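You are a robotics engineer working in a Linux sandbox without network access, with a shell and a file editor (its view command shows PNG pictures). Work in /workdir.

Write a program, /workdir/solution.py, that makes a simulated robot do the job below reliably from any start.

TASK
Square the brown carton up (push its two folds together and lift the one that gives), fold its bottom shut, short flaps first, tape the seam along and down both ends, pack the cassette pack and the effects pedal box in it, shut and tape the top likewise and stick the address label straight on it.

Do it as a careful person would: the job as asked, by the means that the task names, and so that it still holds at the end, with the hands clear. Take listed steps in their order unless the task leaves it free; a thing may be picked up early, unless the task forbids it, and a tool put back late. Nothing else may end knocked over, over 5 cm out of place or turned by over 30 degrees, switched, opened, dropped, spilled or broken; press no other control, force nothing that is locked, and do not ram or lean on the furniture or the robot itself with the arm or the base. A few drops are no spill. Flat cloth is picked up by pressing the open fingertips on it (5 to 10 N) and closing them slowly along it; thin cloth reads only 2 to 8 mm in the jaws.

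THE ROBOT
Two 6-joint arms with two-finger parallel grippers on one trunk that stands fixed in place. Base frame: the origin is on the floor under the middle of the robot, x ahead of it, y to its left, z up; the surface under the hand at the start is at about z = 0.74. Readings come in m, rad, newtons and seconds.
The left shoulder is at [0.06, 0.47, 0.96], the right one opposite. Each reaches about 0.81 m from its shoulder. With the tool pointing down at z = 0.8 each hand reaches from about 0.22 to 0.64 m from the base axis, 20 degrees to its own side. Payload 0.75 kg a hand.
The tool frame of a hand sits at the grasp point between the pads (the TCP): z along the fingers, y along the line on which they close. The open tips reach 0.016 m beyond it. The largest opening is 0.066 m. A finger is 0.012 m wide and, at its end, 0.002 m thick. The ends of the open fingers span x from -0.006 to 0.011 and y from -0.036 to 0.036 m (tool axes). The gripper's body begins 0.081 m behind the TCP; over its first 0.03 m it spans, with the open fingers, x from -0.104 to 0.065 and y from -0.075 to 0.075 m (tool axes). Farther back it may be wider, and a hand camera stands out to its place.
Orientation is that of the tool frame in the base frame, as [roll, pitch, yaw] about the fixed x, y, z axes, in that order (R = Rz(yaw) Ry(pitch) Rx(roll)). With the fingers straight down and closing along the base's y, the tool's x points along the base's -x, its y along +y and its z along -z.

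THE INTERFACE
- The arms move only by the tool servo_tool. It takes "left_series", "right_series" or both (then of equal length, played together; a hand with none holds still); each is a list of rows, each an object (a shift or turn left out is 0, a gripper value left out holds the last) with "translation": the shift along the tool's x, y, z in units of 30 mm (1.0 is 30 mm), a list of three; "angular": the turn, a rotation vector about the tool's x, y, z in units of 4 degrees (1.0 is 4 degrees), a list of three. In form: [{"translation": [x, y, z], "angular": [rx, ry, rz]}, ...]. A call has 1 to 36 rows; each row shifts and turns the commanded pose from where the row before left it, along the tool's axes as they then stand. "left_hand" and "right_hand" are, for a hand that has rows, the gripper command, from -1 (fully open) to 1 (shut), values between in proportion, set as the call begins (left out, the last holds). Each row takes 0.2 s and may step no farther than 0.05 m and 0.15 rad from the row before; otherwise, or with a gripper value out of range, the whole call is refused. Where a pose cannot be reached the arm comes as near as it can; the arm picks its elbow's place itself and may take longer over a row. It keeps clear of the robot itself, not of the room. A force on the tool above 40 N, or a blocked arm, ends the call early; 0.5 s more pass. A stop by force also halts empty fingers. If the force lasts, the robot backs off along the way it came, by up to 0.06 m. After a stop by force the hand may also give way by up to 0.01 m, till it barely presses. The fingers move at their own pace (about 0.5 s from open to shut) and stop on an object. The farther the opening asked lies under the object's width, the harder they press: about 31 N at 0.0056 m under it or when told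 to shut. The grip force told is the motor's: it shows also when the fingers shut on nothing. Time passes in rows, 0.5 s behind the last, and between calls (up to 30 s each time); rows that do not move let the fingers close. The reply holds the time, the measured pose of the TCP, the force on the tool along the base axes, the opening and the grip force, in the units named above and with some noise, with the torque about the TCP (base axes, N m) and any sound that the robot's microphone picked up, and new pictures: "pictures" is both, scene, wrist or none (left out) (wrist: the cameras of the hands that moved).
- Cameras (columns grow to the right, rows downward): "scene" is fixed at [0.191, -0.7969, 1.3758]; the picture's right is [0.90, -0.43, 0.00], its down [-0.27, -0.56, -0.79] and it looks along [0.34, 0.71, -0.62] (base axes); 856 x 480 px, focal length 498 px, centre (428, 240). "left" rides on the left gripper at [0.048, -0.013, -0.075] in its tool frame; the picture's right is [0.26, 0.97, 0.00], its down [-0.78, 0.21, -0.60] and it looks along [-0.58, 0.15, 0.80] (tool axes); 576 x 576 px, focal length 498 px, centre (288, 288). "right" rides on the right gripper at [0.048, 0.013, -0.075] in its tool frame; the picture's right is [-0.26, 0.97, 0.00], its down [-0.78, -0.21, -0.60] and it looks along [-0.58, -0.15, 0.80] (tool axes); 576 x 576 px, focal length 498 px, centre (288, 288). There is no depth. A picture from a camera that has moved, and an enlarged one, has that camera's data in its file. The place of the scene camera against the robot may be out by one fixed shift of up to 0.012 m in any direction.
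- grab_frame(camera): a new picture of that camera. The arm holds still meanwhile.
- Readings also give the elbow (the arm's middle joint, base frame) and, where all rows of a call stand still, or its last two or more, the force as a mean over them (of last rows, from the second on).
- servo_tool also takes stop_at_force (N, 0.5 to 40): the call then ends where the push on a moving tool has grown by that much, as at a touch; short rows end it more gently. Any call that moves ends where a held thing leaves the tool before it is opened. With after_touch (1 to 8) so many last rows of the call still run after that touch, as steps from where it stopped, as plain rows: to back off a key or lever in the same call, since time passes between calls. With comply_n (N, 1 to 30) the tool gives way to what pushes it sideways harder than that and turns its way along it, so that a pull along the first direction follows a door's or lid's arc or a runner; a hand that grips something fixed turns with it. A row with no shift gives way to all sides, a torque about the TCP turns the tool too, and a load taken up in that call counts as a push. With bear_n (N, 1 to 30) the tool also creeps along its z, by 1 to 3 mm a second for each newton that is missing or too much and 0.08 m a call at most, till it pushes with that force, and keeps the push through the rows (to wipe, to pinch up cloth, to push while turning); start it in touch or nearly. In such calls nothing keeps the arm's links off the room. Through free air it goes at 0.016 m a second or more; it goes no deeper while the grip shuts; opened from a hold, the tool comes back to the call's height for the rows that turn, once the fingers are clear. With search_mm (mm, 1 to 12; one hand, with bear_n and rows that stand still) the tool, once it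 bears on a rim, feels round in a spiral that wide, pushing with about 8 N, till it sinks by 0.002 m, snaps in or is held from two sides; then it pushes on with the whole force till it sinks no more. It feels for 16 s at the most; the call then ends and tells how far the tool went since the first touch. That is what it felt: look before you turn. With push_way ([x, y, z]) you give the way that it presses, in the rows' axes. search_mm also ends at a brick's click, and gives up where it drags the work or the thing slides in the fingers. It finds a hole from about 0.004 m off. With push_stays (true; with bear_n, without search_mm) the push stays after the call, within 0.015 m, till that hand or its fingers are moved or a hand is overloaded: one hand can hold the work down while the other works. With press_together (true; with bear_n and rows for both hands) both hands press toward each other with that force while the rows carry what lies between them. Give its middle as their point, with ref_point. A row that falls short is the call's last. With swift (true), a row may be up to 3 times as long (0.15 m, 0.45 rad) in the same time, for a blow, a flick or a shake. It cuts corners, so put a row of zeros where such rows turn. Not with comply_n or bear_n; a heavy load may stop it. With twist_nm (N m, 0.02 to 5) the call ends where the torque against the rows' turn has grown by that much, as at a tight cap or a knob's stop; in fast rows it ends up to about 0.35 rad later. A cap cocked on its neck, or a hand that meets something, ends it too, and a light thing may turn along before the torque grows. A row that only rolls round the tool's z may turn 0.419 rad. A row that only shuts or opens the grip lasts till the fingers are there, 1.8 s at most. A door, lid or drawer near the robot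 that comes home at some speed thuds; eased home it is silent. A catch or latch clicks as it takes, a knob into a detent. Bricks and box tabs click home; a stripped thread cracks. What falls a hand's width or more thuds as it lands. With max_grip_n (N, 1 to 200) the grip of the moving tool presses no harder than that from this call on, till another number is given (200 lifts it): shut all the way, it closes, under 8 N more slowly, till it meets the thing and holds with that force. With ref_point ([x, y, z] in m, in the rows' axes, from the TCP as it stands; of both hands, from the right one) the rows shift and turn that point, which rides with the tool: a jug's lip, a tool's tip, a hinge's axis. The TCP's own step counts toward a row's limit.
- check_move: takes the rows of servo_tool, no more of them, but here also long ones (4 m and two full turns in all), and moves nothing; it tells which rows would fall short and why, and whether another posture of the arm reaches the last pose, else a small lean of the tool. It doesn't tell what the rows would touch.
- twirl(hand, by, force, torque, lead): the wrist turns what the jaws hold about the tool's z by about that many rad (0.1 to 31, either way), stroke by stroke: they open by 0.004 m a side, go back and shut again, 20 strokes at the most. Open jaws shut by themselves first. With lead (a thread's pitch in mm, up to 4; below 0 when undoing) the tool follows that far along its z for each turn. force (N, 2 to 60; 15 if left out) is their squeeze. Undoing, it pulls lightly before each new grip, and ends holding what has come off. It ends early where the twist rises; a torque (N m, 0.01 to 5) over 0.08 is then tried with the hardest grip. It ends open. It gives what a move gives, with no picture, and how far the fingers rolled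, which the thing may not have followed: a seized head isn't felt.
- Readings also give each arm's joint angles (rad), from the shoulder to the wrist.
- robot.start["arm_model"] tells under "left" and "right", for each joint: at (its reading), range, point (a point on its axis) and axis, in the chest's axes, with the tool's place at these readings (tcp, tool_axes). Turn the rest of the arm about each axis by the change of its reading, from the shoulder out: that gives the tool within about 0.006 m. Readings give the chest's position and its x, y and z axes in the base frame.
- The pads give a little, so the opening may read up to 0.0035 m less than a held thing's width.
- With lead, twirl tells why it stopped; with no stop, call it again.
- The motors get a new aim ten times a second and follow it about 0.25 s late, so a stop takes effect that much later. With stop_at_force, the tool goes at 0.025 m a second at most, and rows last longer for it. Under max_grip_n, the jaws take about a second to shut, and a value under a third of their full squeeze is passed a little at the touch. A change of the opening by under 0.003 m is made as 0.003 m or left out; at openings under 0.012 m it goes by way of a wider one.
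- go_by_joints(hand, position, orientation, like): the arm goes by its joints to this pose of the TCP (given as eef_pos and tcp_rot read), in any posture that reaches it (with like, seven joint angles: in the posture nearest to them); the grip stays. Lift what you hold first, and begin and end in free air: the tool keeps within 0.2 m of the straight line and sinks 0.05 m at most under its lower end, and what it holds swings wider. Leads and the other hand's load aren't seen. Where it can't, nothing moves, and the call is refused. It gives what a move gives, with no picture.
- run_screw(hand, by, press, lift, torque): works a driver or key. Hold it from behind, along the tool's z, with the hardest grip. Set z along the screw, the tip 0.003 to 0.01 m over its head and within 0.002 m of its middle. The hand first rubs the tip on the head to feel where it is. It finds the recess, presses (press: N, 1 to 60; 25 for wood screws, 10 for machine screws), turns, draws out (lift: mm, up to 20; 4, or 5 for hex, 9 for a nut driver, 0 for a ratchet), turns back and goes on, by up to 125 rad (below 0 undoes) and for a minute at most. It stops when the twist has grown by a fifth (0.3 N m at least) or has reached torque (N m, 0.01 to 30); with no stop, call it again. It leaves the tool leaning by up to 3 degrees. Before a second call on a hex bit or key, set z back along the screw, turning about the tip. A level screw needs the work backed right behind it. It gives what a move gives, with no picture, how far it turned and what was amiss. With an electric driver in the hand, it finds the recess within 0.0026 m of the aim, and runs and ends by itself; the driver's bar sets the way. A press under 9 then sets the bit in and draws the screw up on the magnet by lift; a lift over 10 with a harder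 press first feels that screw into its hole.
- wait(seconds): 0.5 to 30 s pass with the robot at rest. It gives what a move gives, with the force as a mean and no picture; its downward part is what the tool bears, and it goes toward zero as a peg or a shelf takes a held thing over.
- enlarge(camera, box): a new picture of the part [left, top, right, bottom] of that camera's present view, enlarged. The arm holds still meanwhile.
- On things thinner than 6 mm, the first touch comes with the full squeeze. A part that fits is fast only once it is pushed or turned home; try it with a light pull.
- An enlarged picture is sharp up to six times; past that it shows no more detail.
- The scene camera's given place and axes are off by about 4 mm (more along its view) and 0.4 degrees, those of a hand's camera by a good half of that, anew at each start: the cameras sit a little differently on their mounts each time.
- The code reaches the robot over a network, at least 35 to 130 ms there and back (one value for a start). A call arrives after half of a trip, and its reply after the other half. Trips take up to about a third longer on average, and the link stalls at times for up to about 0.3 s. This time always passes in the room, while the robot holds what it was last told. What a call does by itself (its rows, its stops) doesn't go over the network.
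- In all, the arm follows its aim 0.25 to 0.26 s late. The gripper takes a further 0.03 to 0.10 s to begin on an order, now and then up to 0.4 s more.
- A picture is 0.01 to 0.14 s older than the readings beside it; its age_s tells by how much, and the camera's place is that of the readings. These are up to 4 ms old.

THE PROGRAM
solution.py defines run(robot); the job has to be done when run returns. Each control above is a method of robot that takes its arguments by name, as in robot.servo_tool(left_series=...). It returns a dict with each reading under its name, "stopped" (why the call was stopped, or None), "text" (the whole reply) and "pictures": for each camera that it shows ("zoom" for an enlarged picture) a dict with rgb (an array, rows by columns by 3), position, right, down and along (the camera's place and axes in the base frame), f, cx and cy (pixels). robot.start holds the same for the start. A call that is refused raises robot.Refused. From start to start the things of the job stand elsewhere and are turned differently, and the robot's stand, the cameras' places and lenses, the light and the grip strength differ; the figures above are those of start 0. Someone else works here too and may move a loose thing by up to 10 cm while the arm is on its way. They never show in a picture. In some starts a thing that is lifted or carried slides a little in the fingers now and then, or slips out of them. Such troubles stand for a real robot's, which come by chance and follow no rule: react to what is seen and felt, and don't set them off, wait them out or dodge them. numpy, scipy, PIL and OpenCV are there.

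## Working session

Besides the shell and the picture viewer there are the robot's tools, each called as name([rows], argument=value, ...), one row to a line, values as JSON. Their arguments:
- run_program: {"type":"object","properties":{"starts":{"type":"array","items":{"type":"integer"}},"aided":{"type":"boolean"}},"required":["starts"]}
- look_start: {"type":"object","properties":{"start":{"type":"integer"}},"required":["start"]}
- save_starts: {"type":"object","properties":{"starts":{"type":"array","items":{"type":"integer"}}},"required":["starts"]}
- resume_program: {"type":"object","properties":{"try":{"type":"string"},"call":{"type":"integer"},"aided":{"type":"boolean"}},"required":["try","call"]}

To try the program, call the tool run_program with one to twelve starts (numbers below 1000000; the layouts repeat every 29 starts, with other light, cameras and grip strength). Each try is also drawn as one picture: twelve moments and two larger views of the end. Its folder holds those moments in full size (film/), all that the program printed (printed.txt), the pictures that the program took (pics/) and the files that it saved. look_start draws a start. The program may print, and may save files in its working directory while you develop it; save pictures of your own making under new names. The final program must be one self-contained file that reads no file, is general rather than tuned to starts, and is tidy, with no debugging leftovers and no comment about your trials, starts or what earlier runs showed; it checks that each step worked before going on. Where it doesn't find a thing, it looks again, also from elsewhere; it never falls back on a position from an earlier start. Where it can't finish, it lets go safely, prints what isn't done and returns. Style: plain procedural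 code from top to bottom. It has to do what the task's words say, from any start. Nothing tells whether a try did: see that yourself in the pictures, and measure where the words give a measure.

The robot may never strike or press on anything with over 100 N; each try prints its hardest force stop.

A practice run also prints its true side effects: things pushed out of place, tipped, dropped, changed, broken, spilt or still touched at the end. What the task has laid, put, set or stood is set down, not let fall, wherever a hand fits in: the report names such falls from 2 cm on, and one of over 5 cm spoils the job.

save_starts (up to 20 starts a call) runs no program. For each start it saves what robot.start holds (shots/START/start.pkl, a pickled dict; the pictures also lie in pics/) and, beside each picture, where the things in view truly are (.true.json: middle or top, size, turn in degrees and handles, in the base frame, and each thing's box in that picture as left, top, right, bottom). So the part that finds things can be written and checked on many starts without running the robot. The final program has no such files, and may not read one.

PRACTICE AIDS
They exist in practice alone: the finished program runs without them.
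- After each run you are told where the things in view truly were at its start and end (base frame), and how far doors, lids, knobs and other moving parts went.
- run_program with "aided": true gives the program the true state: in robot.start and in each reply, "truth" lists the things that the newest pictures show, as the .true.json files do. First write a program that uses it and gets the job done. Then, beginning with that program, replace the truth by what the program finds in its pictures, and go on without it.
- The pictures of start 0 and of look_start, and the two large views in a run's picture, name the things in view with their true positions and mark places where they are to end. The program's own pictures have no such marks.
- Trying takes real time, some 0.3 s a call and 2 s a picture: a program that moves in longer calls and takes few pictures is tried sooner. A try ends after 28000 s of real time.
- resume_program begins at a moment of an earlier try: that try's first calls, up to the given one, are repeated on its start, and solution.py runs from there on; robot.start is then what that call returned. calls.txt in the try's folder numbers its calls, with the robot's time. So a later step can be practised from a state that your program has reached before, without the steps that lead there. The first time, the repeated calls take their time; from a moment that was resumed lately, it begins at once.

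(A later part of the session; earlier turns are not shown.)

```bash
cd /workdir; cat f/55_poses.py; cat b.py; cat x/dev.py x/hooks.py; ls x exp tools; cat tools/lg.sh
```

```text
# ---------------------------------------------------------------- poses of the hands at the lying carton

def pinning(pose, inward, z):
    """The left fingertips at the near edge of the lowest flap."""
    o, (u, v, _) = axes_of(pose)[0], axes_of(pose)[1].T
    side = -unit(v + 0.55 * u)
    return poised(o + u * 0.025 + v * (inward - 0.1255) + UP * z, frame(lean(side, 46), np.cross(side, UP)))


def lifting(pose, angle, radius=0.135):
    """The right hand, open round fold C, with its lower fingertip on the wall that swings up."""
    o, (u, v, _) = axes_of(pose)[0], axes_of(pose)[1].T
    tip = o + u * LONG / 2 - v * 0.02 + radius * (u * cos(angle) + UP * sin(angle))
    return poised(tip + UP * 0.001, frame(lean(u, 50), v), y=0.034)


def lifting_arc(pose, start, end):
    return [lifting(pose, angle) for angle in np.linspace(start, end, 2 + int(abs(end - start) / 8))]


def dragging(h, pose, z):
    """A hand's shut fingertips on top of the flat carton."""
    point = placed(vec(0.05 + 0.11 * SIDE[h], -0.02, TABLE + 0.009 + z)[None], pose)[0]
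    side = heading(-135 * SIDE[h])
    return poised(point, frame(lean(side, 30), np.cross(side, UP) * -SIDE[h]))


def raising(pose, site):
    """The right hand pinches the upper wall of the squared carton and stands it at the site, bottom up."""
    o, (u, v, _) = axes_of(pose)[0], axes_of(pose)[1].T
    wall, level = o + UP * BOARD + SHORT * (u * cos(pose[3]) + UP * sin(pose[3])), frame(v, u)
    d = heading(site[2])
    down = at_height(site, 0.9235) + np.cross(d, UP) * HALF_SHORT, frame(-UP, -d)
    poses = [(wall - v * 0.165 + UP * 0.03, turn(-u, 15) @ level), (wall - v * 0.13, turn(-u, 6) @ level),
             (wall - v * 0.09, level), (wall - v * 0.058, level)]
    for k, (p, R, _) in enumerate(line(poses[-1], down, 1, 360, 10)):
        depth = max(0.183 * -R[2, 2] + 0.16 * abs(R[2, 1]) + 0.11 * abs(R[2, 0]), 0.2 * (k < 9))
        poses.append((at_height(p, TABLE + depth + 0.02), R))
    return poses + [down]


# ---------------------------------------------------------------- poses of the hands at the standing carton

TOP = 0.005                # the outside of the shut long flaps, above the rim
FLAP_SIDE = {NEAR: -1, FAR: 1}
CREASE = [(-0.055, 0.09, 35), (-0.02, 0.062, 35), (0.005, 0.062, 35), (0.02, 0.057, 35), (0.042, 0.04, 25),
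          (0.048, 0, 22), (0.05, -0.03, 22)]
POKE = [(-0.05, 0.11), (-0.02, 0.062), (0.005, 0.062), (0.025, 0.057), (0.045, 0.038), (0.055, 0.01), (0.055, -0.01)]
UNPOKE = [(0.05, 0.005), (0.03, 0.02), (-0.005, 0.04), (-0.04, 0.06)]
SWING = 78


def bracing(z):
    """The right hand astride the near wall."""
    return poised(on_carton(-0.045, -HALF_SHORT, z), frame(-UP, S.d))


def creasing(inward, z, slant, opening=WIDE):
    """The left hand astride end A, with its inner fingertip at this place."""
    return poised(on_carton(HALF_LONG - inward, -0.037, z), frame(lean(S.d, slant), S.f), y=opening / 2)


def pinching(flap, inward, out, angle=None):
    """The left hand on a long flap, from end A."""
    hinge = on_carton(HALF_LONG - inward, FLAP_SIDE[flap] * HALF_SHORT, BOARD)
    upright = poised(hinge + UP * out, frame(lean(S.d, 80), -UP))
    return turned(upright, hinge, -FLAP_SIDE[flap] * S.d, S.pose[CARTON][flap] if angle is None else angle)


def swinging(flap, start, end):
    return [pinching(flap, 0.03, 0.057, angle) for angle in np.linspace(start, end, 2 + int(abs(end - start) / 8))]


def poking(inward, z):
    """The right hand's shut fingertips over end B."""
    side = unit(-S.d - S.f * np.clip((0.045 - inward) * 7, 0, 0.6))
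    return poised(on_carton(inward - HALF_LONG, -0.012, z), frame(lean(side, 50), -UP))


def holding(s, z):
    """The left hand with a fingertip on each long flap."""
    return poised(on_carton(s, 0, TOP + z), frame(lean(S.d, 46), -UP), x=0.008)


def steadying(out, z):
    """The left hand's shut fingertips on the far long flap, beside the tape's way."""
    side = unit(S.d + S.f)
    return poised(on_carton(0.05, 0.042, TOP + 0.001 + z) + side * out, frame(lean(side, 58), -UP))


def gun_grip(pose, z=0.0):
    p, R = axes_of(pose, GUN_HEIGHT + z)
    return p + R @ vec(-0.043, -0.017, -0.004), frame(lean(-R[:, 0], 40), R[:, 0])


def with_gun(p, R, force=NO_FORCE):
    """The hand's pose that puts the gun at this place."""
    hand = R @ S.gun[1].T
    return p - hand @ S.gun[0], hand, force


def taping(s, z, rise, along=0.0, up=0.0):
    """The gun's roller at s and z over the seam, with the handle rising toward end A, and a force."""
    R = frame(-S.f, -S.d * cos(rise) - UP * sin(rise))
    return with_gun(on_carton(s, 0, TOP + z) - R @ ROLLER, R, S.d * along + UP * up)


def tape_way():
    at, r = END + ROLLER_RADIUS, ROLLER_RADIUS
    return [taping(*key) for key in ((-0.17, 0.05, 80), (-0.15, -0.02, 110), (-at, -0.055, 125), (-at, -0.01, 125),
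                                     (-0.098, 0.02, 80), (0.01, r, 70), (0.098, r, 45), (at + 0.012, 0.012, 38),
                                     (at, -0.055, 25), (at, -0.055, 55), (0.15, -0.07, 55), (0.16, 0.06, 55))]


def clamping(h, middle, yaw, roll, gap=0.0, force=0.0):
    """The hands on the two ends: the right one is the pivot, and the left one rolls the carton."""
    d = heading(yaw)
    if h == LEFT:
        across = turn(d, roll - 25) @ UP
        R = frame(-d * cos(6 * across[2]) - across * sin(6 * across[2]), across)
    else:
        side = unit(UP - np.cross(d, UP))
        R = frame(d * cos(33) - side * sin(33), np.cross(d, side) * -np.sign(np.cross(d, side)[2]))
    return (*poised(middle - SIDE[h] * d * (END + gap + 0.001), R, x=0.001), SIDE[h] * d * force)


def flip_keys(pose, site):
    """The middle (x, y, z), yaw, roll, gap and force of the clamp that turns the carton over."""
    here, there, yaw = pose[:2], site[:2], pose[2] + wrap(site[2] - pose[2])
    return [(*here, 0.848, pose[2], 0, 0.012, 0), (*here, 0.848, pose[2], 0, 0, 0), (*here, 0.848, pose[2], 0, 0, 10),
            (*here, 0.88, pose[2], 0, 0, 10), *[(*there, 0.91, yaw, roll, 0, 10) for roll in range(0, -181, -20)],
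            (*there, 0.8105, yaw, -180, 0, 10), (*there, 0.8105, yaw, -180, 0, 0), (*there, 0.8105, yaw, -180, 0.02, 0)]


def flip_poses(h, keys):
    return [clamping(h, vec(key[:3]), *key[3:]) for key in keys]


LOAD_GRIP = {PEDAL: 0.046, CASSETTE: 0.06}
LOAD_WAY = {PEDAL: [(-0.03, 0.19, 8, 15), (-0.04, 0.04, 8, 15), (-0.04, 0.012, 8, 27), (-0.04, 0.001, 8, 27)],
            CASSETTE: [(0.025, 0.19, -5, 15), (0.028, 0.03, -5, 15), (0.028, 0.006, -5, 27), (-0.008, 0.006, 0, 27),
                       (-0.008, -0.001, 0, 27)]}


def loading_grip(name, pose, z=0.0):
    """The right hand on one of the goods, leaning toward the robot."""
    u = heading(pose[2]) * np.sign(heading(pose[2]) @ S.f)
    return at_height(pose, TABLE + LOAD_GRIP[name] + z) + u * 0.02, frame(lean(-u, 27), -UP)


def loading(name, s, z, tilt, slant):
    """One of the goods over the carton's floor, tilted about a lower edge so that the hand fits in."""
    edge = at_height(on_carton(s, 0.035, 0), FLOOR + z) + S.d * np.sign(tilt) * GOODS[name][1] / 2
    level = at_height(on_carton(s, 0.035, 0), FLOOR + z + LOAD_GRIP[name]), frame(lean(-S.f, slant), -UP)
    return turned(level, edge, -S.f, tilt)


def carrying(name, pose, slant, z=0.0):
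    """The left hand on the top of one of the goods."""
    u = heading(pose[2])
    return at_height(pose, TABLE + GOODS[name][2] - 0.015 + z), frame(lean(u, slant), -u)


LABEL_SIDE = -0.034
LAY = [(0.03, 0.11), (0.027, 0.07), (0.027, 0.055), (0.035, 0.035), (0.041, 0.02), (0.043, 0.01)]


def label_grip(point, along, pitch, skew):
    """The left hand on the label's free end, from where the label runs along this way."""
    R = frame(lean(-along, 90 - pitch), np.cross(UP, along))
    return poised(point, R @ turn(vec(0, 1, 0), skew))


def peeling(pose, skew):
    along = -heading(pose[2])
    end = at_height(pose, FEEDER_TOP) - along * (LABEL_LENGTH / 2 - 0.013)
    return [label_grip(end - along * back + UP * z, along, 15, skew)
            for back, z in ((0.05, 0.05), (0.03, 0), (0, 0), (0.01, 0.003), (0.03, 0.01), (0.06, 0.02), (0.11, 0.04))]


def laying(s, z, skew):
    return label_grip(on_carton(s, LABEL_SIDE, TOP + z), -S.d, 25, skew)


def dabbing(s, z):
    """The right hand's half open fingertips on the label."""
    return poised(on_carton(s, LABEL_SIDE, TOP + z), frame(lean(-S.d, 8), -S.d))


# ---------------------------------------------------------------- choosing places

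def nominal_gun():
    (p, R), (p2, R2) = gun_grip(np.zeros(3)), axes_of(np.zeros(3), GUN_HEIGHT)
    R = turn(R[:, 1], 5) @ R
    return R.T @ (p2 - p), R.T @ R2


def squaring_moves(pose, site):
    """What the hands do with the lying carton, as (hand, opening, poses)."""
    return [(LEFT, 0, [pinning(pose, -0.02, 0.08), pinning(pose, -0.02, 0), pinning(pose, 0.035, 0.003)]),
            (RIGHT, WIDE, [moved(lifting(pose, 0, 0.175), UP * 0.07), lifting(pose, 0, 0.175), *lifting_arc(pose, 0, 148)]),
            (RIGHT, WIDE, raising(vec(*pose[:3], 90), site))]


def working_moves(site):
    """What the hands do with the carton when it stands at the site."""
    moves = [(h, WIDE * (h == LEFT), flip_poses(h, flip_keys(site, site))) for h in HANDS]
    for rim in (BOTTOM_UP, UPRIGHT):
        S.c, S.d, S.f = at_height(site, rim), heading(site[2]), heading(site[2] - 90)
        moves += [(LEFT, 0.04, [pinching(flap, -0.05, 0.075, 0), *swinging(flap, 0, SWING)]) for flap in FLAP_SIDE]
        moves += [(RIGHT, 0.033, [bracing(0.09), bracing(-0.007)]), (LEFT, WIDE, [creasing(*key) for key in CREASE]),
                  (RIGHT, 0, [poking(*key) for key in POKE]), (LEFT, WIDE, [holding(0.1, 0.09), holding(0.06, 0)]),
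                  (LEFT, 0, [steadying(0.05, 0.04), steadying(0, 0)]), (RIGHT, 0.03, tape_way())]
    moves += [(RIGHT, WIDE, [loading(name, *key) for key in LOAD_WAY[name]]) for name in GOODS]
    return moves + [(LEFT, 0.01, [laying(*key, 0) for key in LAY]), (RIGHT, 0.04, [dabbing(-0.05, 0.04), dabbing(0.05, 0)])]


def best_plan(h, opening, poses, skip):
    """The best postures for a move, and their worth: it is below 0 where the move cannot be made."""
    def worth(plan):
        return min(ease(h, plan) - 0.1, 10 * (clearance(h, plan, skip, opening).min() - 0.008),
                   5 * (0.598 - norm(links(h, plan)[3] - SHOULDER[h]).max()))
    return max(((plan, worth(plan)) for plan in plans(h, poses)), key=lambda found: found[1], default=(None, -1))


#!/usr/bin/env python3
# b.py [-r RUN NAME[:k]] extra files   |   b.py final
import sys,glob,pickle,base64,py_compile
a=sys.argv[1:]; s=''.join(open(f).read() for f in sorted(glob.glob('/workdir/f/*.py')))
def records(run):
    f=open(glob.glob(f'/workdir/runs/{run}*')[0]+'/rec.pkl','rb')
    try:
        while True: yield pickle.load(f)
    except EOFError: pass
if a!=['final']:
    res=''
    if a and a[0]=='-r':
        name,k=(a[2].split(':')+['0'])[:2]; got=[x for x in records(a[1]) if x[0]=='call' and x[2]==name][int(k)]
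        res=base64.b64encode(pickle.dumps((got[1],got[3]))).decode(); print('resume at call',got[1]); a=a[3:]
    s+=open('/workdir/x/dev.py').read()+open('/workdir/x/hooks.py').read()+''.join(open('/workdir/'+f).read() for f in a)+f'RESUME={res!r}\n'+open('/workdir/x/dev2.py').read()
open('/workdir/solution.py','w').write(s.rstrip('\n')+'\n'); py_compile.compile('/workdir/solution.py',doraise=True)
# ======== development wrapper
import pickle,base64,traceback,time,sys
np.set_printoptions(precision=3,suppress=True,linewidth=220)
D=SimpleNamespace(n=0,T={},Tn={},last={},depth=0,pics=0)
_log=open('log.txt','w',buffering=1); _v=open('verbose.txt','w',buffering=1)
def log(*a): print(f'[{D.n}]',*a,file=_log); print(f'[{D.n}]',*a,file=_v)
def vlog(*a): print(f'[{D.n}]',*a,file=_v)
def state():
    d={k:v for k,v in vars(S).items() if k not in ('robot',)}
    if 'reply' in d: d['reply']={k:v for k,v in d['reply'].items() if k not in ('pictures','truth','arm_model')}
    if 'scene' in d: d['scene']=SimpleNamespace(**{**vars(d['scene']),'rgb':None})
    return d
def restore(d,robot):
    vars(S).clear(); vars(S).update(d); S.robot=robot; S.scene.rgb=np.zeros((480,856,3),np.uint8)
class Proxy:
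    def __init__(s,robot): s.rb=robot; s.start=robot.start; s.Refused=robot.Refused; s.f=open('rec.pkl','wb'); s.note(robot.start)
    def note(s,r):
        if r.get('truth'):
            D.last={t['name']:t for t in r['truth']}; D.T.update(D.last); D.Tn.update({k:D.n for k in D.last})
    def __getattr__(s,name):
        f=getattr(s.rb,name)
        def g(**k):
            D.n+=1
            try: r=f(**k)
            except s.Refused as e: vlog('  refused',name,e); raise
            s.note(r)
            rr={a:b for a,b in r.items() if a!='pictures'}; rr['pictures']={a:{**b,'rgb':cv2.imencode('.png',b['rgb'],[cv2.IMWRITE_PNG_COMPRESSION,1])[1]} for a,b in (r.get('pictures') or {}).items()}
            pickle.dump(('reply',D.n,name,rr),s.f); s.f.flush()
            ex=[l for l in r['text'].split('\n') if l.startswith('heard') or 'out of reach' in l]
            if ex or r.get('stopped'): log('  !!',name,(r.get('stopped') or '')[:110],[x[:130] for x in ex])
            return r
        return g
def _snap(name):
    f=globals()[name]
    def g(*a,**k):
        try: pickle.dump(('call',D.n,name,pickle.dumps((a,k,state(),D.T))),S.robot.f)
        except Exception as e: pickle.dump(('call',D.n,name,pickle.dumps(((),{},state(),D.T))),S.robot.f)
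        S.robot.f.flush(); quiet=name in QUIET
        (vlog if quiet else log)(' '*D.depth+'>',name,*[x for x in a if isinstance(x,(str,int,float))]); D.depth+=1
        try: r=f(*a,**k)
        except Trouble as e:
            if not getattr(e,'seen',0): e.seen=1; log(' '*D.depth+'TROUBLE',e,[x.name+':'+str(x.lineno) for x in traceback.extract_tb(e.__traceback__) if x.name!='g'])
            raise
        finally: D.depth-=1
        if name in AFTER: r=AFTER[name](r,*a,**k)
        return r
    globals()[name]=g
_play=play
def play(paths,*a,**k):
    try: return _play(paths,*a,**k)
    finally:
        fr=[x for x in traceback.extract_stack()[:-1] if x.name not in ('move','grip','press','shift','g')][-1]
        for h in paths: vlog('   ',fr.name,fr.lineno,h[0],where(h)[0],'lag',(lag(h)*1000).round(1),'F',S.force[h].round(0),vec(S.reply[h+'_contact_force']).round(0),'w',round(S.width[h]*1000,1))
QUIET=set(); AFTER={}; TRACE=[]
TN={'carton':'brown carton','cassette pack':'cassette pack','effects pedal box':'effects pedal box','label':'address label','tape gun':'red tape gun'}
def tpose(name):
    t=D.T.get(TN[name]); return None if t is None else vec(*t['centre'][:2],t['yaw']-(90 if name==LABEL else 0))
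def tc():
    t=D.last.get('brown carton'); s=f"{t['centre']} yaw {t['yaw']} tilt {t['tilt']}" if t else '-'
    return s+' '+' '.join(''.join(w[0] for w in n.split()[2:4])+'='+str(round(x['now'])) for n,x in sorted(D.last.items()) if 'now' in x)
def snap(c,r=0.22,tag=''): v=close_up(c,r); log('   T',tag,tc()); return v
TRACE=['calibrate','solve_calibration','find_leaflet']
def _cal(r,*a): log('  off',np.degrees(r[0][LEFT]).round(2),np.degrees(r[0][RIGHT]).round(2)); log('  cam',*[(np.r_[v[:3]*1000,np.degrees(v[3:])]).round(1) for v in r[1].values()]); return r
AFTER['solve_calibration']=_cal
exp:
b1.py
b2.py
b3.py
b4.py
c1.py
c2.py
cal1.py
e1.py
e2.py
e3.py
e4.py
f1.py
f10.py
f11.py
f12.py
f13.py
f14.py
f2.py
f3.py
f4.py
f5.py
f6.py
f7.py
f8.py
f9.py
fl1.py
fl2.py
fl3.py
fl4.py
g1.py
g2.py
id1.py
id2.py
id3.py
k1.py
l1.py
p1.py
r1.py
s1.py
s2.py
s3.py
t1.py
t10.py
t11.py
t12.py
t13.py
t14.py
t2.py
t3.py
t4.py
t5.py
t6.py
t7.py
t8.py
t9.py
u1.py
u2.py
u3.py

tools:
cal.py
cal2.py
cal3.py
coll.py
colr.py
dev.py
dry.py
fplan.py
fr.py
last.sh
lay.py
lg.sh
lplan.py
mont.py
ov.py
plan.py
rd.py
rp.py
st.py
stiff.py
stiff2.py
stiff3.py
tplan.py
tplan2.py
v1.py
v2.py
w1.py

x:
c1.py
c2.py
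dev.py
dev2.py
hooks.py
id.py
q1.py
#!/bin/bash
# lg.sh [lastN pics] [cols] [width] : log of the newest run + montage of its last pictures
d=$(ls -d /workdir/runs/*/ | sort | tail -1); echo $d; cat $d/log.txt $d/printed.txt | cut -c1-${W:-200} | tail -${T:-70}
[ -n "$1" ] && python3 /workdir/tools/mont.py /workdir/view/a.png ${2:-3} ${3:-480} $(ls $d/pics/*.png | grep -v '/000_' | tail -$1)
exit 0
```

```bash
cd /workdir; cat x/dev2.py x/q1.py; for f in s1 s2 p1 f11 f14; do echo "#### $f"; cat exp/$f.py; done
```

```text
for _n in TRACE:
    if _n in globals(): _snap(_n)
_run=globals().get('dev_run') or run
def run(robot):
    t=time.process_time(); p=Proxy(robot)
    if RESUME:
        D.n,blob=pickle.loads(base64.b64decode(RESUME)); D.args,_,d,D.T=pickle.loads(blob); restore(d,p)
    try: _run(p)
    except Exception: log(traceback.format_exc()[-1200:])
    try: pickle.dump(('call',D.n,'END',pickle.dumps(((),{},state(),D.T))),p.f); p.f.flush()
    except Exception: pass
    log('END cpu',round(time.process_time()-t))
def poised(point,R,x=0.0,y=0.0): return point-R@vec(x,y,TIP),R
def dev_run(robot):
    del S.things['unseen']; S.gap=0.015; picture(SCENE)
    for n in TN:
        if tpose(n) is not None: S.things[n]=boxes_of(n,tpose(n))
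    o,R=axes_of(tpose(CARTON)); u,v=R[:,0],R[:,1]; m=unit(-0.8*u-0.6*v); c=o+u*0.07
    Rl=frame(lean(m,25),np.cross(UP,m)); Rr=frame(lean(u,8),-v)
    L=lambda a,z:poised(o+u*a-v*0.02+UP*z,Rl); Q=lambda a,z:poised(o+u*a-v*0.02+UP*z,Rr)
    approach(LEFT,L(-0.115,0.12),L(-0.115,0.002),grip_to=0); approach(RIGHT,Q(0.275,0.1),Q(0.275,0.002),Q(0.19,0.11),grip_to=0)
    play({LEFT:path(LEFT,L(-0.116,0.02),L(-0.114,0.001),step=0.01),RIGHT:path(RIGHT,Q(0.272,0.02),Q(0.27,0.002),step=0.01)}); snap(c)
    for a,z in ((0.258,0.002),(0.252,0.002),(0.246,0.008),(0.24,0.025),(0.228,0.05),(0.212,0.075),(0.19,0.1)):
        move(RIGHT,Q(a,z),step=0.003); snap(c,tag=(a,z,(lag(RIGHT)*1000).round(),(lag(LEFT)*1000).round()))
    pause(4); move(RIGHT,Q(0.228,0.05),Q(0.26,0.04),Q(0.29,0.05),step=0.008); snap(c)
#### s1
def run(robot):
    a=np.radians(-90); u=A(np.cos(a),np.sin(a),0); v=A(-u[1],u[0],0); c=A(0.49,-0.055,0.74)
    hz=unit(v+0.55*u); Rl=frame(hz*0.72-UP*0.69,np.cross(UP,hz)); 
    tip=c+u*0.015-v*0.14; pl=tip-Rl[:,2]*0.016
    jmv('left',pl+UP*0.12,Rl,grip=1); mv('left',pl+UP*0.02); settle('left'); touch('left',coarse=0.016); sh('left'); z0=meas(S.r,'left')[0][2]
    mv('left',A(pl[0],pl[1],z0+0.0055)); settle('left'); sh('left'); pic('left')
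    mv('left',S.cmd['left'][0]+v*0.02,step=0.003); sh('left'); pic('left'); tr(S.r)
    mv('left',S.cmd['left'][0]-UP*0.012,step=0.004); sh('left'); pic('left'); T=snap(c+u*0.07); c=A(T['brown carton']['centre']); c[2]=0.74
    Rr=frame(-u*np.cos(0.7)-UP*np.sin(0.7),v); low=Rr[:,1]*np.sign(-Rr[2,1])*0.034+Rr[:,2]*0.016
    p=c+u*0.275-v*0.02-low
    jmv('right',p+UP*0.1,Rr,grip=-1); mv('right',p+UP*0.02); settle('right'); touch('right',coarse=0.016); sh('right')
    mv('right',S.cmd['right'][0]-u*0.035+UP*0.003,step=0.004); sh('right'); snap(c+u*0.07)
    for a0,a1 in ((0,10),(10,25),(25,50),(50,90)):
        P=[]
        for a in np.radians(np.arange(a0+2.5,a1+1,2.5)):
            P.append((c+u*0.105-v*0.02+0.135*(u*np.cos(a)+UP*np.sin(a))-low,Rr))
        play(right=P); sh('right'); sh('left'); T=snap(c+u*0.07)
        if T['brown carton left wall']['now']<a1*0.4: break
#### s2
def run(robot):
    a=np.radians(-88); u=A(np.cos(a),np.sin(a),0); v=A(-u[1],u[0],0); c=A(0.492,-0.044,0.74)
    Rr=S.cmd['right'][1]; low=Rr[:,1]*np.sign(-Rr[2,1])*0.034+Rr[:,2]*0.016
    at=lambda a,r=0.125:c+u*0.105-v*0.02+r*(u*np.cos(np.radians(a))+UP*np.sin(np.radians(a)))-low
    def arc(a0,a1): play(right=[(at(a),Rr) for a in np.linspace(a0,a1,int(abs(a1-a0)/5)+1)])
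    def ang():
        r=zoom(c+u*0.07,0.2); return truth(r)['brown carton back wall']['now']*-1+180
    def free():
        p=S.cmd['right'][0]; mv('right',p+u*0.1-UP*0.01,p+u*0.2-UP*0.01,step=0.012); return ang()
    a=free(); print('84 ->',a); robot.wait(seconds=20); print('later',ang())
    for top,w in ((94,5),(94,30),(110,1),(110,30)):
        mv('right',at(a-10)+u*0.06,at(a-10)); arc(a-10,top); robot.wait(seconds=w); b=ang(); a=free(); print(top,w,b,'->',a)
    robot.wait(seconds=30); print('later',ang())
#### p1
def run(robot):
    T=snap(A(0.46,-0.147,0.8)); c,u=cpose(T); v=np.cross(UP,u)
    mboth(lambda h:(S.cmd[h][0]+UP*0.16-SIDE[h]*u*-0.04,S.cmd[h][1]))
    b=A(T['brown carton back wall']['centre']); print(b)
    for s in (1,-1):
        R=frame(v,u*s); print(s,ik('right',b-v*0.06,R), ik('right',A(0.42,-0.175,0.93),Rz(-np.pi/2)@rv(-u*np.pi/2)@R))
    R=frame(v,u); Rt=rv(-u*0.3)@R
    jmv('right',b-v*0.17+UP*0.12,Rt,grip=-1); mv('right',(b-v*0.16+UP*0.01,Rt),(b-v*0.12,rv(-u*0.15)@R),(b-v*0.09,R)); settle('right'); pic('right')
    mv('right',b-v*0.058,step=0.008); settle('right'); mv('right',S.cmd['right'][0],grip=1); sh('right'); pic('right'); snap(c)
    p=S.cmd['right'][0]
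    mv('right',p+UP*0.08,step=0.01); sh('right'); snap(c)
    R2=rv(-u*np.pi/2)@R
    mv('right',(A(0.47,-0.17,0.99),R2),turn=0.08); sh('right'); snap(c)
    mv('right',(A(0.42,-0.185,0.97),Rz(-np.pi/2)@R2),turn=0.08); sh('right'); snap(c)
    mv('right',A(0.42,-0.185,0.923),step=0.008); sh('right'); snap(c)
    mv('right',S.cmd['right'][0],grip=0); mv('right',S.cmd['right'][0]+UP*0.12); snap(c)
#### f11
def run(robot):
    w=0.066; S.ang=dict(B=0,near=0,far=0)
    jmv('left',*creaser(-0.06,0.1,35,w),grip=opening(w)); mv('left',creaser(-0.02,0.062,35,w)); settle('left')
    go('left',[creaser(*k,w) for k in keys([(-0.02,0.062,35),(0.005,0.062,35),(0.02,0.057,35),(0.042,0.04,25)],4)]); snap(S.c)
    go('left',[creaser(*k,w) for k in keys([(0.042,0.04,25),(0.048,0.0,22)],5)]); snap(S.c)
    go('left',[creaser(*k,w) for k in keys([(0.048,0.0,22),(0.05,-0.03,22)],5)]); snap(S.c)
    for w in (0.052,0.04,0.028,0.016):
        go('left',[creaser(w*0.93-0.002,-0.032,22,w)],lg=opening(w))
    look(); robot.wait(seconds=12); snap(S.c); pic('left')
    go('left',[creaser(*k,0.055) for k in keys([(0.016,-0.032,22),(0.045,-0.03,22),(0.04,0.03,25),(0.0,0.06,35)],3)],lg=opening(0.055)); look()
#### f14
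def swing(side,b0,b1,drop=0.006):
    P0=S.cmd['left']; n=int(np.ceil(abs(b1-b0)/5))
    go('left',[about(P0,pt(0,side*HW,0.0035-drop),-side*S.d*np.radians((b1-b0)*k/n)) for k in range(1,n+1)])
def take(side):
    jmv('left',*flappinch(S.d,side,-0.05,0.075,80),grip=opening(0.04),flip=1); mv('left',flappinch(S.d,side,-0.012,0.064,80)); settle('left'); print(np.degrees(S.q['left']).round())
    mv('left',flappinch(S.d,side,0.03,0.057,80),step=0.01); mv('left',S.cmd['left'][0],grip=1); sh('left')
def leave(side):
    S.robot.wait(seconds=8); snap(S.c); swing(side,76,48); p,R=S.cmd['left']; mv('left',p+UP*0.005,grip=opening(0.018)); mv('left',p+UP*0.005-R[:,2]*0.07,step=0.012); look()
def run(robot):
    mv('left',creaser(-0.05,0.09,45,0.055)); S.ang=dict(B=0,near=0)
    take(1); S.ang=None
    p,R=S.cmd['right']; mv('right',(p+UP*0.01-S.f*0.005,rv(np.cross(UP,S.f)*-0.08)@R),step=0.004); mv('right',S.cmd['right'][0],grip=0); mv('right',S.cmd['right'][0]+UP*0.11)
    mv('left',S.cmd['left'][0]-UP*0.006,step=0.004); look(); S.ang=dict(near=0,far=0)
    f=lambda a,z,w=-0.012:poker(unit(-S.d-S.f*np.clip((0.045-a)*7,0,0.6)),a-HL,w,z,50)
    jmv('right',*f(-0.05,0.11),grip=1); mv('right',f(-0.02,0.062)); settle('right')
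    go('right',[f(*k) for k in keys([(-0.02,0.062),(0.005,0.062),(0.025,0.057),(0.045,0.038),(0.055,0.01),(0.055,-0.01)],4)]); look(); S.ang=dict(near=0)
    swing(1,0,45)
    go('right',[f(*k) for k in keys([(0.055,-0.01),(0.05,0.005),(0.03,0.02),(-0.005,0.04)],3)]); mv('right',S.cmd['right'][0]+A(0,-0.08,0.03),S.cmd['right'][0]+A(-0.1,-0.15,0.05))
    swing(1,45,76); leave(1); S.ang=dict(far=45)
    take(-1); mv('left',S.cmd['left'][0]-UP*0.006,step=0.004); swing(-1,0,76); leave(-1); S.ang=dict(A=90)
    jmv('left',*holder(0.13,0.0,0.11),grip=-1,flip=0); mv('left',holder(0.06,0.0,0.07)); settle('left')
    go('left',path('left',holder(0.06,0,0.02),step=0.008)); look()
    go('left',path('left',holder(0.06,0,-0.018),step=0.005),lg=opening(0.05)); look()
    u=dirn(10); v=np.cross(UP,u); gc=A(0.529,-0.486,0.769)
    R=frame(lean(-u,40),u); p=gc-u*0.043-v*0.017; p[2]=0.765; S.ang=None
    jmv('right',p+UP*0.12,R,grip=opening(0.05),flip=0)
    mv('right',p+UP*0.04,step=0.015); settle('right'); mv('right',p,step=0.01); settle('right'); mv('right',p,p,p,grip=1); sh('right')
    Rg=np.column_stack([u,v,UP]); S.g=(R.T@(gc+Rg@ROLLER-p),R.T@Rg)
    mv('right',p+UP*0.1,p+UP*0.2,step=0.01); gunsee(0.2)
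    S.armed=1; S.ang=dict(A=90)
    jmv('right',*gpose(pt(-0.17,0,0.03),S.d,80),flip=0); gunsee(0.2); print(np.degrees(S.q['right']).round()); pic('right'); pic('left')
```

```bash
cd /workdir; for f in u2 u3 fl4 b2 b3 b4; do echo "#### $f"; cat exp/$f.py; done; cat tools/w1.py; cat tools/rp.py
```

```text
#### u2
GOODS={'effects pedal box':(0.105,0.052,0.048),'cassette pack':(0.112,0.054,0.070)}
def item(n):
    t=S.T[n]; return A(t['centre']),dirn(t['yaw'])
def stage(n):
    L,W,H=GOODS[n]; c,u=item(n); st=pt(0.195,0.06,0); best=None
    for la in (0,10,20):
        for sg in (1,-1):
          for s2 in (1,-1):
            p=A(c[0],c[1],0.74+H-0.015); R=frame(lean(u*sg,la),-u*sg); p2=A(st[0],st[1],p[2]); R2=frame(lean(S.f*s2,la),-S.f*s2)
            Q=[ik('left',x+UP*z,Y) for x,Y in ((p,R),(p2,R2)) for z in (0,0.1)]
            if all(Q):
                sc=min(min(margin(q[0]) for q in Q),reach('left',p+UP*0.1,R)*20,reach('left',p2+UP*0.1,R2)*20)
                if best is None or sc>best[0]: best=(sc,p,R,p2,R2)
    sc,p,R,p2,R2=best; print('score',sc)
    jmv('left',p+UP*0.1,R,grip=-1,flip=0); mv('left',p+UP*0.03,step=0.015); settle('left'); mv('left',p,step=0.01); mv('left',p,grip=1,max_grip_n=200); sh('left')
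    mv('left',p+UP*0.1,step=0.015); jmv('left',p2+UP*0.1,R2,flip=0); mv('left',p2+UP*0.02,step=0.015); mv('left',p2-UP*0.002,step=0.006); sh('left'); mv('left',S.cmd['left'][0],grip=-1); mv('left',p2+UP*0.12)
    S.T[n]={**S.T[n],'centre':list(st),'yaw':39}; jmv('left',A(0.33,0.25,0.95),DOWN,flip=0); snap(st,0.25,(n,))
def load(n,hg,K):
    L,W,H=GOODS[n]; c,u=item(n); u=u*np.sign(u@S.f); la=27
    R=frame(lean(-u,la),-UP); p=A(c[0],c[1],0.74+hg)+u*0.02
    jmv('right',p+UP*0.17,R,grip=-1,flip=0); mv('right',p+UP*0.04,step=0.02); mv('right',p,step=0.01); mv('right',p,grip=1,max_grip_n=200); sh('right')
    mv('right',p+UP*0.2,step=0.02); snap(st if 0 else S.c,0.25,(n,))
    def pose(s,w,z,ta,la=27):
        Q=rv(np.cross(UP,S.d)*np.radians(ta)); e=S.d*np.sign(ta)*W/2
        q=pt(s,w,0); q[2]=0.748+z; return q+e+Q@(UP*hg-e),Q@frame(lean(-S.f,la),-UP)
    mv('right',pose(*K[0]),step=0.02); 
    for k in K[1:]: mv('right',pose(*k),step=0.008); sh('right',str(k))
    mv('right',S.cmd['right'][0],grip=-1); k=K[-1]; mv('right',pose(k[0],k[1],k[2]+0.04,k[3]),pose(k[0],k[1]+0.005,0.19,k[3]),step=0.012); mv('right',S.cmd['right'][0]+A(-0.05,-0.2,0)); snap(S.c,0.25,tuple(GOODS))
def run1(robot):
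    sync('left'); sync('right'); S.c[2]=0.8395; look(); S.ang=dict(A=0,B=0,near=0,far=0)
    mv('left',S.cmd['left'][0]+S.d*0.02+UP*0.05,S.cmd['left'][0]+S.d*0.04+UP*0.17); mv('right',S.cmd['right'][0]-S.f*0.08-S.d*0.02+UP*0.2)
    p,R=A(0.33,0.25,0.95),DOWN; q=ik('left',p,R)[0]
    jmv('left',p,R,flip=0); snap(S.c,0.35)
    n='effects pedal box'; stage(n); load(n,0.046,[(-0.03,0.035,0.19,8,15),(-0.04,0.035,0.04,8,15),(-0.04,0.035,0.012,8),(-0.04,0.035,0.001,8)])
    n='cassette pack'; stage(n); load(n,0.06,[(0.025,0.035,0.19,-5,15),(0.028,0.035,0.03,-5,15),(0.028,0.035,0.006,-5),(-0.008,0.035,0.006,0),(-0.008,0.035,-0.002,0)])
def swing(side,b0,b1,drop=0.006):
    P0=S.cmd['left']; n=int(np.ceil(abs(b1-b0)/5))
    go('left',[about(P0,pt(0,side*HW,0.0035-drop),-side*S.d*np.radians((b1-b0)*k/n)) for k in range(1,n+1)])
def take(side):
    jmv('left',*flappinch(S.d,side,-0.05,0.075,80),grip=opening(0.04),flip=1); mv('left',flappinch(S.d,side,-0.012,0.064,80)); settle('left'); print(np.degrees(S.q['left']).round())
    mv('left',flappinch(S.d,side,0.03,0.057,80),step=0.01); mv('left',S.cmd['left'][0],grip=1); sh('left')
def leave(side):
    S.robot.wait(seconds=8); snap(S.c); swing(side,76,48); p,R=S.cmd['left']; mv('left',p+UP*0.005,grip=opening(0.018)); mv('left',p+UP*0.005-R[:,2]*0.07,step=0.012); look()
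def run(robot):
    run1(robot); look()
    R=frame(lean(-S.d,0),S.d); p=pt(-0.045,-HW,-0.007)-R[:,2]*0.016
    jmv('right',p+UP*0.12,R,grip=0,flip=0); mv('right',p+UP*0.09); settle('right')
    mv('right',(p,R),step=0.015); settle('right'); mv('right',p,grip=1); look()
    mv('right',(p-UP*0.01+S.f*0.005,rv(np.cross(UP,S.f)*0.08)@R),step=0.004); sh('right'); look()
    w=0.066; S.ang=dict(B=0,near=0,far=0)
    jmv('left',*creaser(-0.06,0.1,35,w),grip=opening(w),flip=0); mv('left',creaser(-0.02,0.062,35,w)); settle('left')
    go('left',[creaser(*k,w) for k in keys([(-0.02,0.062,35),(0.005,0.062,35),(0.02,0.057,35),(0.042,0.04,25)],4)]); snap(S.c)
    go('left',[creaser(*k,w) for k in keys([(0.042,0.04,25),(0.048,0.0,22)],5)]); snap(S.c)
    go('left',[creaser(*k,w) for k in keys([(0.048,0.0,22),(0.05,-0.03,22)],5)]); snap(S.c)
    for w in (0.052,0.04,0.028,0.016):
        go('left',[creaser(w*0.93-0.002,-0.032,22,w)],lg=opening(w))
    look(); robot.wait(seconds=12); snap(S.c); pic('left')
    go('left',[creaser(*k,0.055) for k in keys([(0.016,-0.032,22),(0.045,-0.03,22),(0.04,0.03,25),(0.0,0.06,35)],3)],lg=opening(0.055)); look()
    mv('left',creaser(-0.05,0.09,45,0.055)); S.ang=dict(B=0,near=0)
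    take(1); S.ang=None
    p,R=S.cmd['right']; mv('right',(p+UP*0.01-S.f*0.005,rv(np.cross(UP,S.f)*-0.08)@R),step=0.004); mv('right',S.cmd['right'][0],grip=0); mv('right',S.cmd['right'][0]+UP*0.11)
    mv('left',S.cmd['left'][0]-UP*0.006,step=0.004); look(); S.ang=dict(near=0,far=0)
    f=lambda a,z,w=-0.012:poker(unit(-S.d-S.f*np.clip((0.045-a)*7,0,0.6)),a-HL,w,z,50)
    jmv('right',*f(-0.05,0.11),grip=1); mv('right',f(-0.02,0.062)); settle('right')
    go('right',[f(*k) for k in keys([(-0.02,0.062),(0.005,0.062),(0.025,0.057),(0.045,0.038),(0.055,0.01),(0.055,-0.01)],4)]); look(); S.ang=dict(near=0)
    swing(1,0,45)
    go('right',[f(*k) for k in keys([(0.055,-0.01),(0.05,0.005),(0.03,0.02),(-0.005,0.04)],3)]); mv('right',S.cmd['right'][0]+A(0,-0.08,0.03),S.cmd['right'][0]+A(-0.1,-0.15,0.05))
    swing(1,45,76); leave(1); S.ang=dict(far=45)
    take(-1); mv('left',S.cmd['left'][0]-UP*0.006,step=0.004); swing(-1,0,76); leave(-1); S.ang=dict(A=90)
    jmv('left',*holder(0.13,0.0,0.11),grip=-1,flip=0); mv('left',holder(0.06,0.0,0.07)); settle('left')
    go('left',path('left',holder(0.06,0,0.02),step=0.008)); look()
    go('left',path('left',holder(0.06,0,-0.018),step=0.005),lg=opening(0.05)); look()
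    u=dirn(11); v=np.cross(UP,u); gc=A(S.T['red tape gun']['centre'])
    R=frame(lean(-u,40),u); p=gc-u*0.043-v*0.017; p[2]=0.765; S.ang=None
    jmv('right',p+UP*0.12,R,grip=opening(0.05),flip=0)
    mv('right',p+UP*0.04,step=0.015); settle('right'); mv('right',p,step=0.01); settle('right'); mv('right',p,p,p,grip=1); sh('right')
    Rg=np.column_stack([u,v,UP]); S.g=(R.T@(gc+Rg@ROLLER-p),R.T@Rg)
    mv('right',p+UP*0.1,p+UP*0.2,step=0.01); gunsee(0.2)
    S.armed=1; S.ang=dict(A=90)
    jmv('right',*gpose(pt(-0.17,0,0.11),S.d,80),flip=0); gunsee(0.2); print(np.degrees(S.q['right']).round()); pic('right'); pic('left')
#### u3
def run(robot):
    E=0.1085; r=0.0115; sync('right'); S.load['right']=(2.5,S.g[0]*0.45); S.k=(-0.17,0.11,80,0,0)
    gm((-0.17,0.025,80,0,0),(-0.15,-0.02,110,0,0),(-0.135,-0.05,125,0,0),step=0.01); settle('right'); gunsee(0.2); gs(S.k)
    gm((-E-r,-0.055,125,0,0),left=push('left',-UP*12))
    gm((-E-r,-0.055,125,5.5,0))
    gm((-E-r,-0.03,125,5.5,1))
    gm((-E-r,-0.01,125,5.5,1)); look()
    gm((-E-r,-0.01,125,0,0),(-E-r-0.003,0.01,115,0,0),(-E-0.005,0.022,95,0,0),(-0.098,0.02,80,0,0)); 
    gm((-0.098,r,80,0,0),(-0.098,r,80,0,-7))
    gm((-0.05,r,74,1,-7)); gm((0.01,r,70,1,-7)); look()
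    play(left=push('left',0*UP)); mv('left',holder(0.06,0,0.01),holder(0.075,0,0.025),holder(0.12,0.0,0.035),step=0.006); sync('left')
    jmv('left',*side(0.04,0.08,0.08),grip=1); mv('left',side(0.015,0.05,0.042)); settle('left')
    mv('left',side(0.006,0.05,0.042),step=0.005); play(left=push('left',-UP*22)); sh('left')
    gm((0.06,r,56,1,-9)); gm((0.098,r,45,1,-9))
    gm((0.098,r,45,0,0),(0.105,0.024,42,0,0),(E+0.024,0.02,38,0,0)); gm((E+r+0.012,-0.012,32,0,0)); look()
    gm((E+r,-0.012,32,0,0),(E+r,-0.012,32,-5.5,0))
    gm((E+r,-0.035,28,-5.5,-1)); gm((E+r,-0.055,25,-5.5,-1)); look()
    for el in (35,45,55): gm((E+r,-0.055,el,-4,0))
    gm((E+r,-0.055,55,0,0),(E+r+0.015,-0.06,55,0,0)); gm((E+r+0.025,-0.07,55,0,0)); look()
    play(left=push('left',0*UP)); mv('left',side(0.03,0.06,0.05),side(0.08,0.12,0.1),step=0.01); sync('left')
    mv('left',S.cmd['left'][0]+A(-0.02,0.1,0.05))
    gm((0.16,-0.06,55,0,0),(0.16,0.1,55,0,0),step=0.02); gunsee(0.2)
    u=dirn(10); v=np.cross(UP,u); gc=A(0.529,-0.486,0.769); Rg=np.column_stack([u,v,UP])
    R=Rg@S.g[1].T; p=gc+Rg@ROLLER-R@S.g[0]
    mv('right',gpose(pt(-0.05,0,0.15),S.d,70))
    jmv('right',p+UP*0.2,R,flip=0); S.ang=None; mv('right',p+UP*0.03,step=0.015); settle('right'); mv('right',p+UP*0.001,step=0.005); sh('right')
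    S.load['right']=(0,np.zeros(3))
    mv('right',S.cmd['right'][0],grip=opening(0.05)); mv('right',S.cmd['right'][0]+UP*0.15,step=0.015); S.armed=0; snap(gc,0.2,('red tape gun',))
    P=S.c+S.d*0.11-UP*0.03; L=lookpose('left',P+S.d*0.16+UP*0.1,P,0.83); jmv('left',L[0]+UP*0.05,L[1],grip=-1); pic('left')
    P=A(0.59,0.24,0.815); L=lookpose('left',P+A(-0.16,0.0,0.06),P,0.80); jmv('left',L[0]+UP*0.05,L[1],grip=-1); mv('left',L[0]); pic('left'); zoom(P,0.08)
    L=lookpose('left',P+A(-0.03,0.16,0.04),P,0.80); mv('left',S.cmd['left'][0]+UP*0.1); jmv('left',L[0]+UP*0.1,L[1],grip=-1); mv('left',L[0]); r=pic('left'); print([t for t in r['truth'] if 'label' in t['name']])
#### fl4
def pivot(C,yaw,gap=0.0,F=0.0,la=33,az=45):
    d=dirn(yaw); e=UP*np.cos(np.radians(az))-np.cross(d,UP)*np.sin(np.radians(az)); la=np.radians(la)
    x=np.cross(d,e); R=frame(d*np.cos(la)-e*np.sin(la),-x*np.sign(x[2]))
    return C-d*(0.1085+gap+0.001)-R@A(0.001,0,0.016),R,d*F
def driver(C,yaw,th,gap=0.0,F=0.0):
    d=dirn(yaw); e=rv(d*np.radians(th))@UP; la=np.radians(6)*e[2]
    R=frame(-d*np.cos(la)-e*np.sin(la),e)
    return C+d*(0.1085+gap+0.0005)-R@A(0.001,0,0.016),R,-d*F
def do(K,n,half=0.25):
    P=[[a+(b-a)*t for a,b in zip(K[i],K[i+1])] for i in range(len(K)-1) for t in np.arange(1,n+1)/n]
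    play(left=[driver(C,y,th,g,F) for C,y,th,g,F in P],right=[pivot(C,y,g,F) for C,y,th,g,F in P]); shb(); print(np.degrees(S.q['left']).round(),np.degrees(S.q['right']).round()); snap(K[-1][0],half)
def run(robot):
    S.ang=dict(A=90); look(); y0=np.degrees(np.arctan2(S.d[1],S.d[0])); C0=pt(0,0,0); C0[2]=0.848; t0=-25; sg=-1
    S.at={h:A(0,0,0.016) for h in HANDS}
    jmv('right',*pivot(C0+UP*0.08-S.f*0.05,y0,0.025)[:2],grip=1,flip=0); mv('right',pivot(C0-S.f*0.02,y0,0.02)[:2],pivot(C0,y0,0.012)[:2],step=0.015); settle('right')
    jmv('left',*driver(C0+UP*0.1,y0,t0,0.05)[:2],grip=-1,flip=1); mv('left',driver(C0,y0,t0,0.03)[:2],driver(C0,y0,t0,0.012)[:2],step=0.015); settle('left'); print(np.degrees(S.q['left']).round(),np.degrees(S.q['right']).round())
    S.ang=None
    C1=A(0.45,-0.135,0.91); C2=A(0.45,-0.13,0.81); F=10
    K=[(C0,y0,t0,0.012,0),(C0,y0,t0,0,0),(C0,y0,t0,0,F),(C0+UP*0.03,y0,t0,0,F),(C1,130,t0,0,F),(C1,130,t0+sg*90,0,F),(C1,130,t0+sg*180,0,F),(C2+UP*0.03,130,t0+sg*180,0,F),(C2,130,t0+sg*180,0,F),(C2,130,t0+sg*180,0,0),(C2,130,t0+sg*180,0.02,0)]
    do(K[0:3],4); do(K[2:4],6)
    if not hasattr(robot,'rb') or S.T['brown carton']['centre'][2]<0.88 and 'Fake' not in str(robot.rb): return
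    do(K[3:5],6); do(K[4:6],16); do(K[5:7],16); do(K[6:8],10); do(K[7:9],8); do(K[8:11],4)
#### b2
def run(robot):
    a=A(1,0,0); C=A(0.62,0.24,0.815); P=C-a*0.044
    for sg in (1,-1): print([np.degrees(q).round() for q in ik('left',*lpinch(P,a,15,sg))],[np.degrees(q).round() for q in ik('left',*lpinch(pt(0.044,-0.037,0.01),-S.d,30,sg))])
    mv('left',S.cmd['left'][0],grip=opening(0.03))
    gbj('left',*lpinch(P-a*0.05+UP*0.06,a,15)); mv('left',lpinch(P-a*0.03,a,15),step=0.01); settle('left'); sh('left'); pic('left')
    L=lookpose('right',A(0.5,-0.04,0.96),P,0.87); gbj('right',*L); pic('right')
    mv('left',lpinch(P,a,15),step=0.005); sh('left'); mv('left',S.cmd['left'][0],grip=1); sh('left'); pic('right'); lab(C)
    for k in ((0.01,0.003),(0.03,0.01),(0.06,0.02),(0.11,0.04)):
        mv('left',lpinch(P-a*k[0]+UP*k[1],a,15),step=0.005); sh('left'); pic('right'); lab(C)
#### b3
def run(robot):
    W=-0.037; Z=0.005
    f=lambda s,z,p=25:lpinch(pt(s,W,Z+z),-S.d,p)
    L=lookpose('right',pt(-0.1,-0.1,0.14),pt(0,W,0.02),0.88); gbj('right',*L)
    mv('left',S.cmd['left'][0]+UP*0.1); mv('left',f(0.03,0.11),turn=0.08); settle('left'); print(np.degrees(S.q['left']).round()); pic('right'); lab(S.c)
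    for k in ((0.027,0.07),(0.027,0.055),(0.035,0.035),(0.041,0.02),(0.043,0.01)):
        mv('left',f(*k),step=0.005); sh('left'); pic('right'); lab(S.c)
#### b4
def rub(s,w,z,F=0,la=8):
    R=frame(lean(-S.d,la),-S.d); return pt(s,w,0.005+z)-R[:,2]*0.016,R,-UP*F
def run(robot):
    W=-0.037; Z=0.005
    f=lambda s,z,p=25:lpinch(pt(s,W,Z+z),-S.d,p)
    mv('right',S.cmd['right'][0],grip=opening(0.04))
    gbj('right',*rub(-0.05,W,0.06)[:2]); mv('right',rub(-0.045,W,0.015)[:2],step=0.01); settle('right')
    play(right=[rub(-0.045,W,z,F) for z,F in ((0.01,0),(0.005,0),(0,0),(0,3),(0,6),(0,8))]); sh('right'); lab(S.c)
    play(right=[rub(s,W,0,8) for s in np.linspace(-0.045,-0.02,6)]); sh('right'); lab(S.c); pic('right')
    mv('left',f(0.043,0.016),grip=opening(0.012)); sh('left'); lab(S.c); pic('right')
    for s in (0.05,0.06,0.075,0.11):
        mv('left',f(s,0.018),step=0.004); sh('left'); lab(S.c)
    pic('right'); mv('left',f(0.17,0.08),step=0.01); lab(S.c)
    play(right=[rub(s,W,0,8) for s in np.linspace(-0.02,0.055,15)]); sh('right'); lab(S.c)
    play(right=[rub(0.055,W,z,F) for z,F in ((0,4),(0,0),(0.01,0),(0.03,0),(0.06,0))]); mv('right',S.cmd['right'][0]+A(0,-0.15,0.05)); lab(S.c)
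    L=lookpose('left',pt(0.17,-0.04,0.12),pt(0,W,0.0),0.86); gbj('left',*L); mv('left',S.cmd['left'][0],grip=-1); pic('left')
exec(open('/workdir/tools/rp.py').read())
st,T=start_state(9); del S.things['leaflet']; S.gun=nominal_gun(); print(S.gun[0]+S.gun[1]@ROLLER, np.degrees(np.arctan2(S.gun[1][2,0],abs(S.gun[1][0,0]))))
names=['flipL','flipR']+[a+b for a in 'bu' for b in ('Near','Far','Brace','Crease','Poke','Hold','Steady','Tape')]+['loadP','loadC','lay','dab']
for yaw in (120,130,140):
  for x in (0.41,0.44,0.47):
    for y in (-0.09,-0.13,-0.17,-0.21):
        w=[best_plan(h,o,P,('arm','table'))[1] for h,o,P in working_moves(vec(x,y,yaw))]
        print(yaw,x,y,round(min(w),2),[f'{n}:{a:.2f}' for n,a in zip(names,w) if a<0.05])
# offline replay helpers
import glob,pickle,json,os,sys,time
exec(''.join(open(f).read() for f in sorted(glob.glob('/workdir/f/*.py'))))
np.set_printoptions(precision=3,suppress=True,linewidth=220)
def records(run):
    f=open(glob.glob(f'/workdir/runs/{run}*')[0]+'/rec.pkl','rb'); out=[]
    try:
        while True: out.append(pickle.load(f))
    except (EOFError,pickle.UnpicklingError): pass
    return out
def decode(r): return {**r,'pictures':{a:{**b,'rgb':cv2.imdecode(b['rgb'],1)} for a,b in r['pictures'].items()}}
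class Done(Exception): pass
class Replay:
    class Refused(Exception): pass
    def __init__(s,recs,n): s.r={x[1]:x for x in recs if x[0]=='reply'}; s.n=n; s.T={}
    def __getattr__(s,name):
        def g(**k):
            s.n+=1; s.k=k
            if s.n not in s.r or s.r[s.n][2]!=name: raise Done(f'{s.n} {name}')
            r=decode(s.r[s.n][3]); s.T.update({t['name']:t for t in r.get('truth',[])}); return r
        return g
def at(recs,name,k=0):
    x=[x for x in recs if x[0]=='call' and x[2]==name][k]; a,kw,d,T=pickle.loads(x[3])
    vars(S).clear(); vars(S).update(d); S.robot=Replay(recs,x[1]); S.robot.T=T; S.scene.rgb=np.zeros((480,856,3),np.uint8); return a,kw
def save(p,rgb): cv2.imwrite(p,np.ascontiguousarray(rgb[:,:,::-1]))
def tile(ims,cols,w,path='/workdir/view/a.png'):
    ims=[cv2.resize(i,(w,int(i.shape[0]*w/i.shape[1])),interpolation=cv2.INTER_AREA) for i in ims]; rows=[]
    for k in range(0,len(ims),cols):
        r=ims[k:k+cols]; H=max(i.shape[0] for i in r); rows.append(np.hstack([np.pad(i,((0,H-i.shape[0]),(0,0),(0,0))) for i in r]+[np.zeros((H,w*(cols-len(r)),3),np.uint8)]))
    save(path,np.vstack(rows))
TN={'carton':'brown carton','cassette pack':'cassette pack','effects pedal box':'effects pedal box','label':'address label','tape gun':'red tape gun'}
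def tpose(T,name):
    t=T.get(TN[name])
    return None if t is None else vec(*t['centre'][:2],t['yaw']-(90 if name==LABEL else 0))
def perr(x,t,name):
    if x is None or t is None: return None
    return vec((x[0]-t[0])*1000,(x[1]-t[1])*1000,wrap(x[2]-t[2],180 if name in GOODS else 360)).round(1)
def draw(view,shape,x,name,col=(0,255,0),im=None):
    im=np.ascontiguousarray(view.rgb.copy()) if im is None else im; e=cut_up(shape,x)(x); v=visible(view,e.mean(1),shape(x)[0],name)
    for a,b in project(view,e[v]): cv2.line(im,tuple((a*16).astype(int).tolist()),tuple(((a+(b-a)*0.6)*16).astype(int).tolist()),col,1,cv2.LINE_AA,4)
    return im
def start_state(n):
    st=pickle.load(open(f'/workdir/shots/{n}/start.pkl','rb')); vars(S).clear(); S.rng=np.random.default_rng(0)
    for name in 'q width goal sent force way trim bend carried load contact rest pose'.split(): setattr(S,name,{})
    S.offset={h:np.zeros(6) for h in HANDS}; S.camera_error={c:np.zeros(6) for c in (SCENE,LEFT,RIGHT)}; S.things={'wall':[block(np.zeros(3),np.eye(3),(0.95,-2,0),(2,2,2))]}; S.gap=0.015
    take_readings(st); S.scene=view_of(st['pictures'][SCENE],SCENE)
    for h in HANDS: take_up(h); aim_here(h)
    T={}; S.table_tint={SCENE:table_tint([S.scene])}; note_leaflet(find_leaflet(S.scene)); S.near_edge,S.left_edge=table_edges(S.scene)
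    for c in ('left','right','scene'): T.update({t['name']:t for t in json.load(open(f'/workdir/shots/{n}/pics/000_{c}.true.json'))['things']})
    return st,T
```

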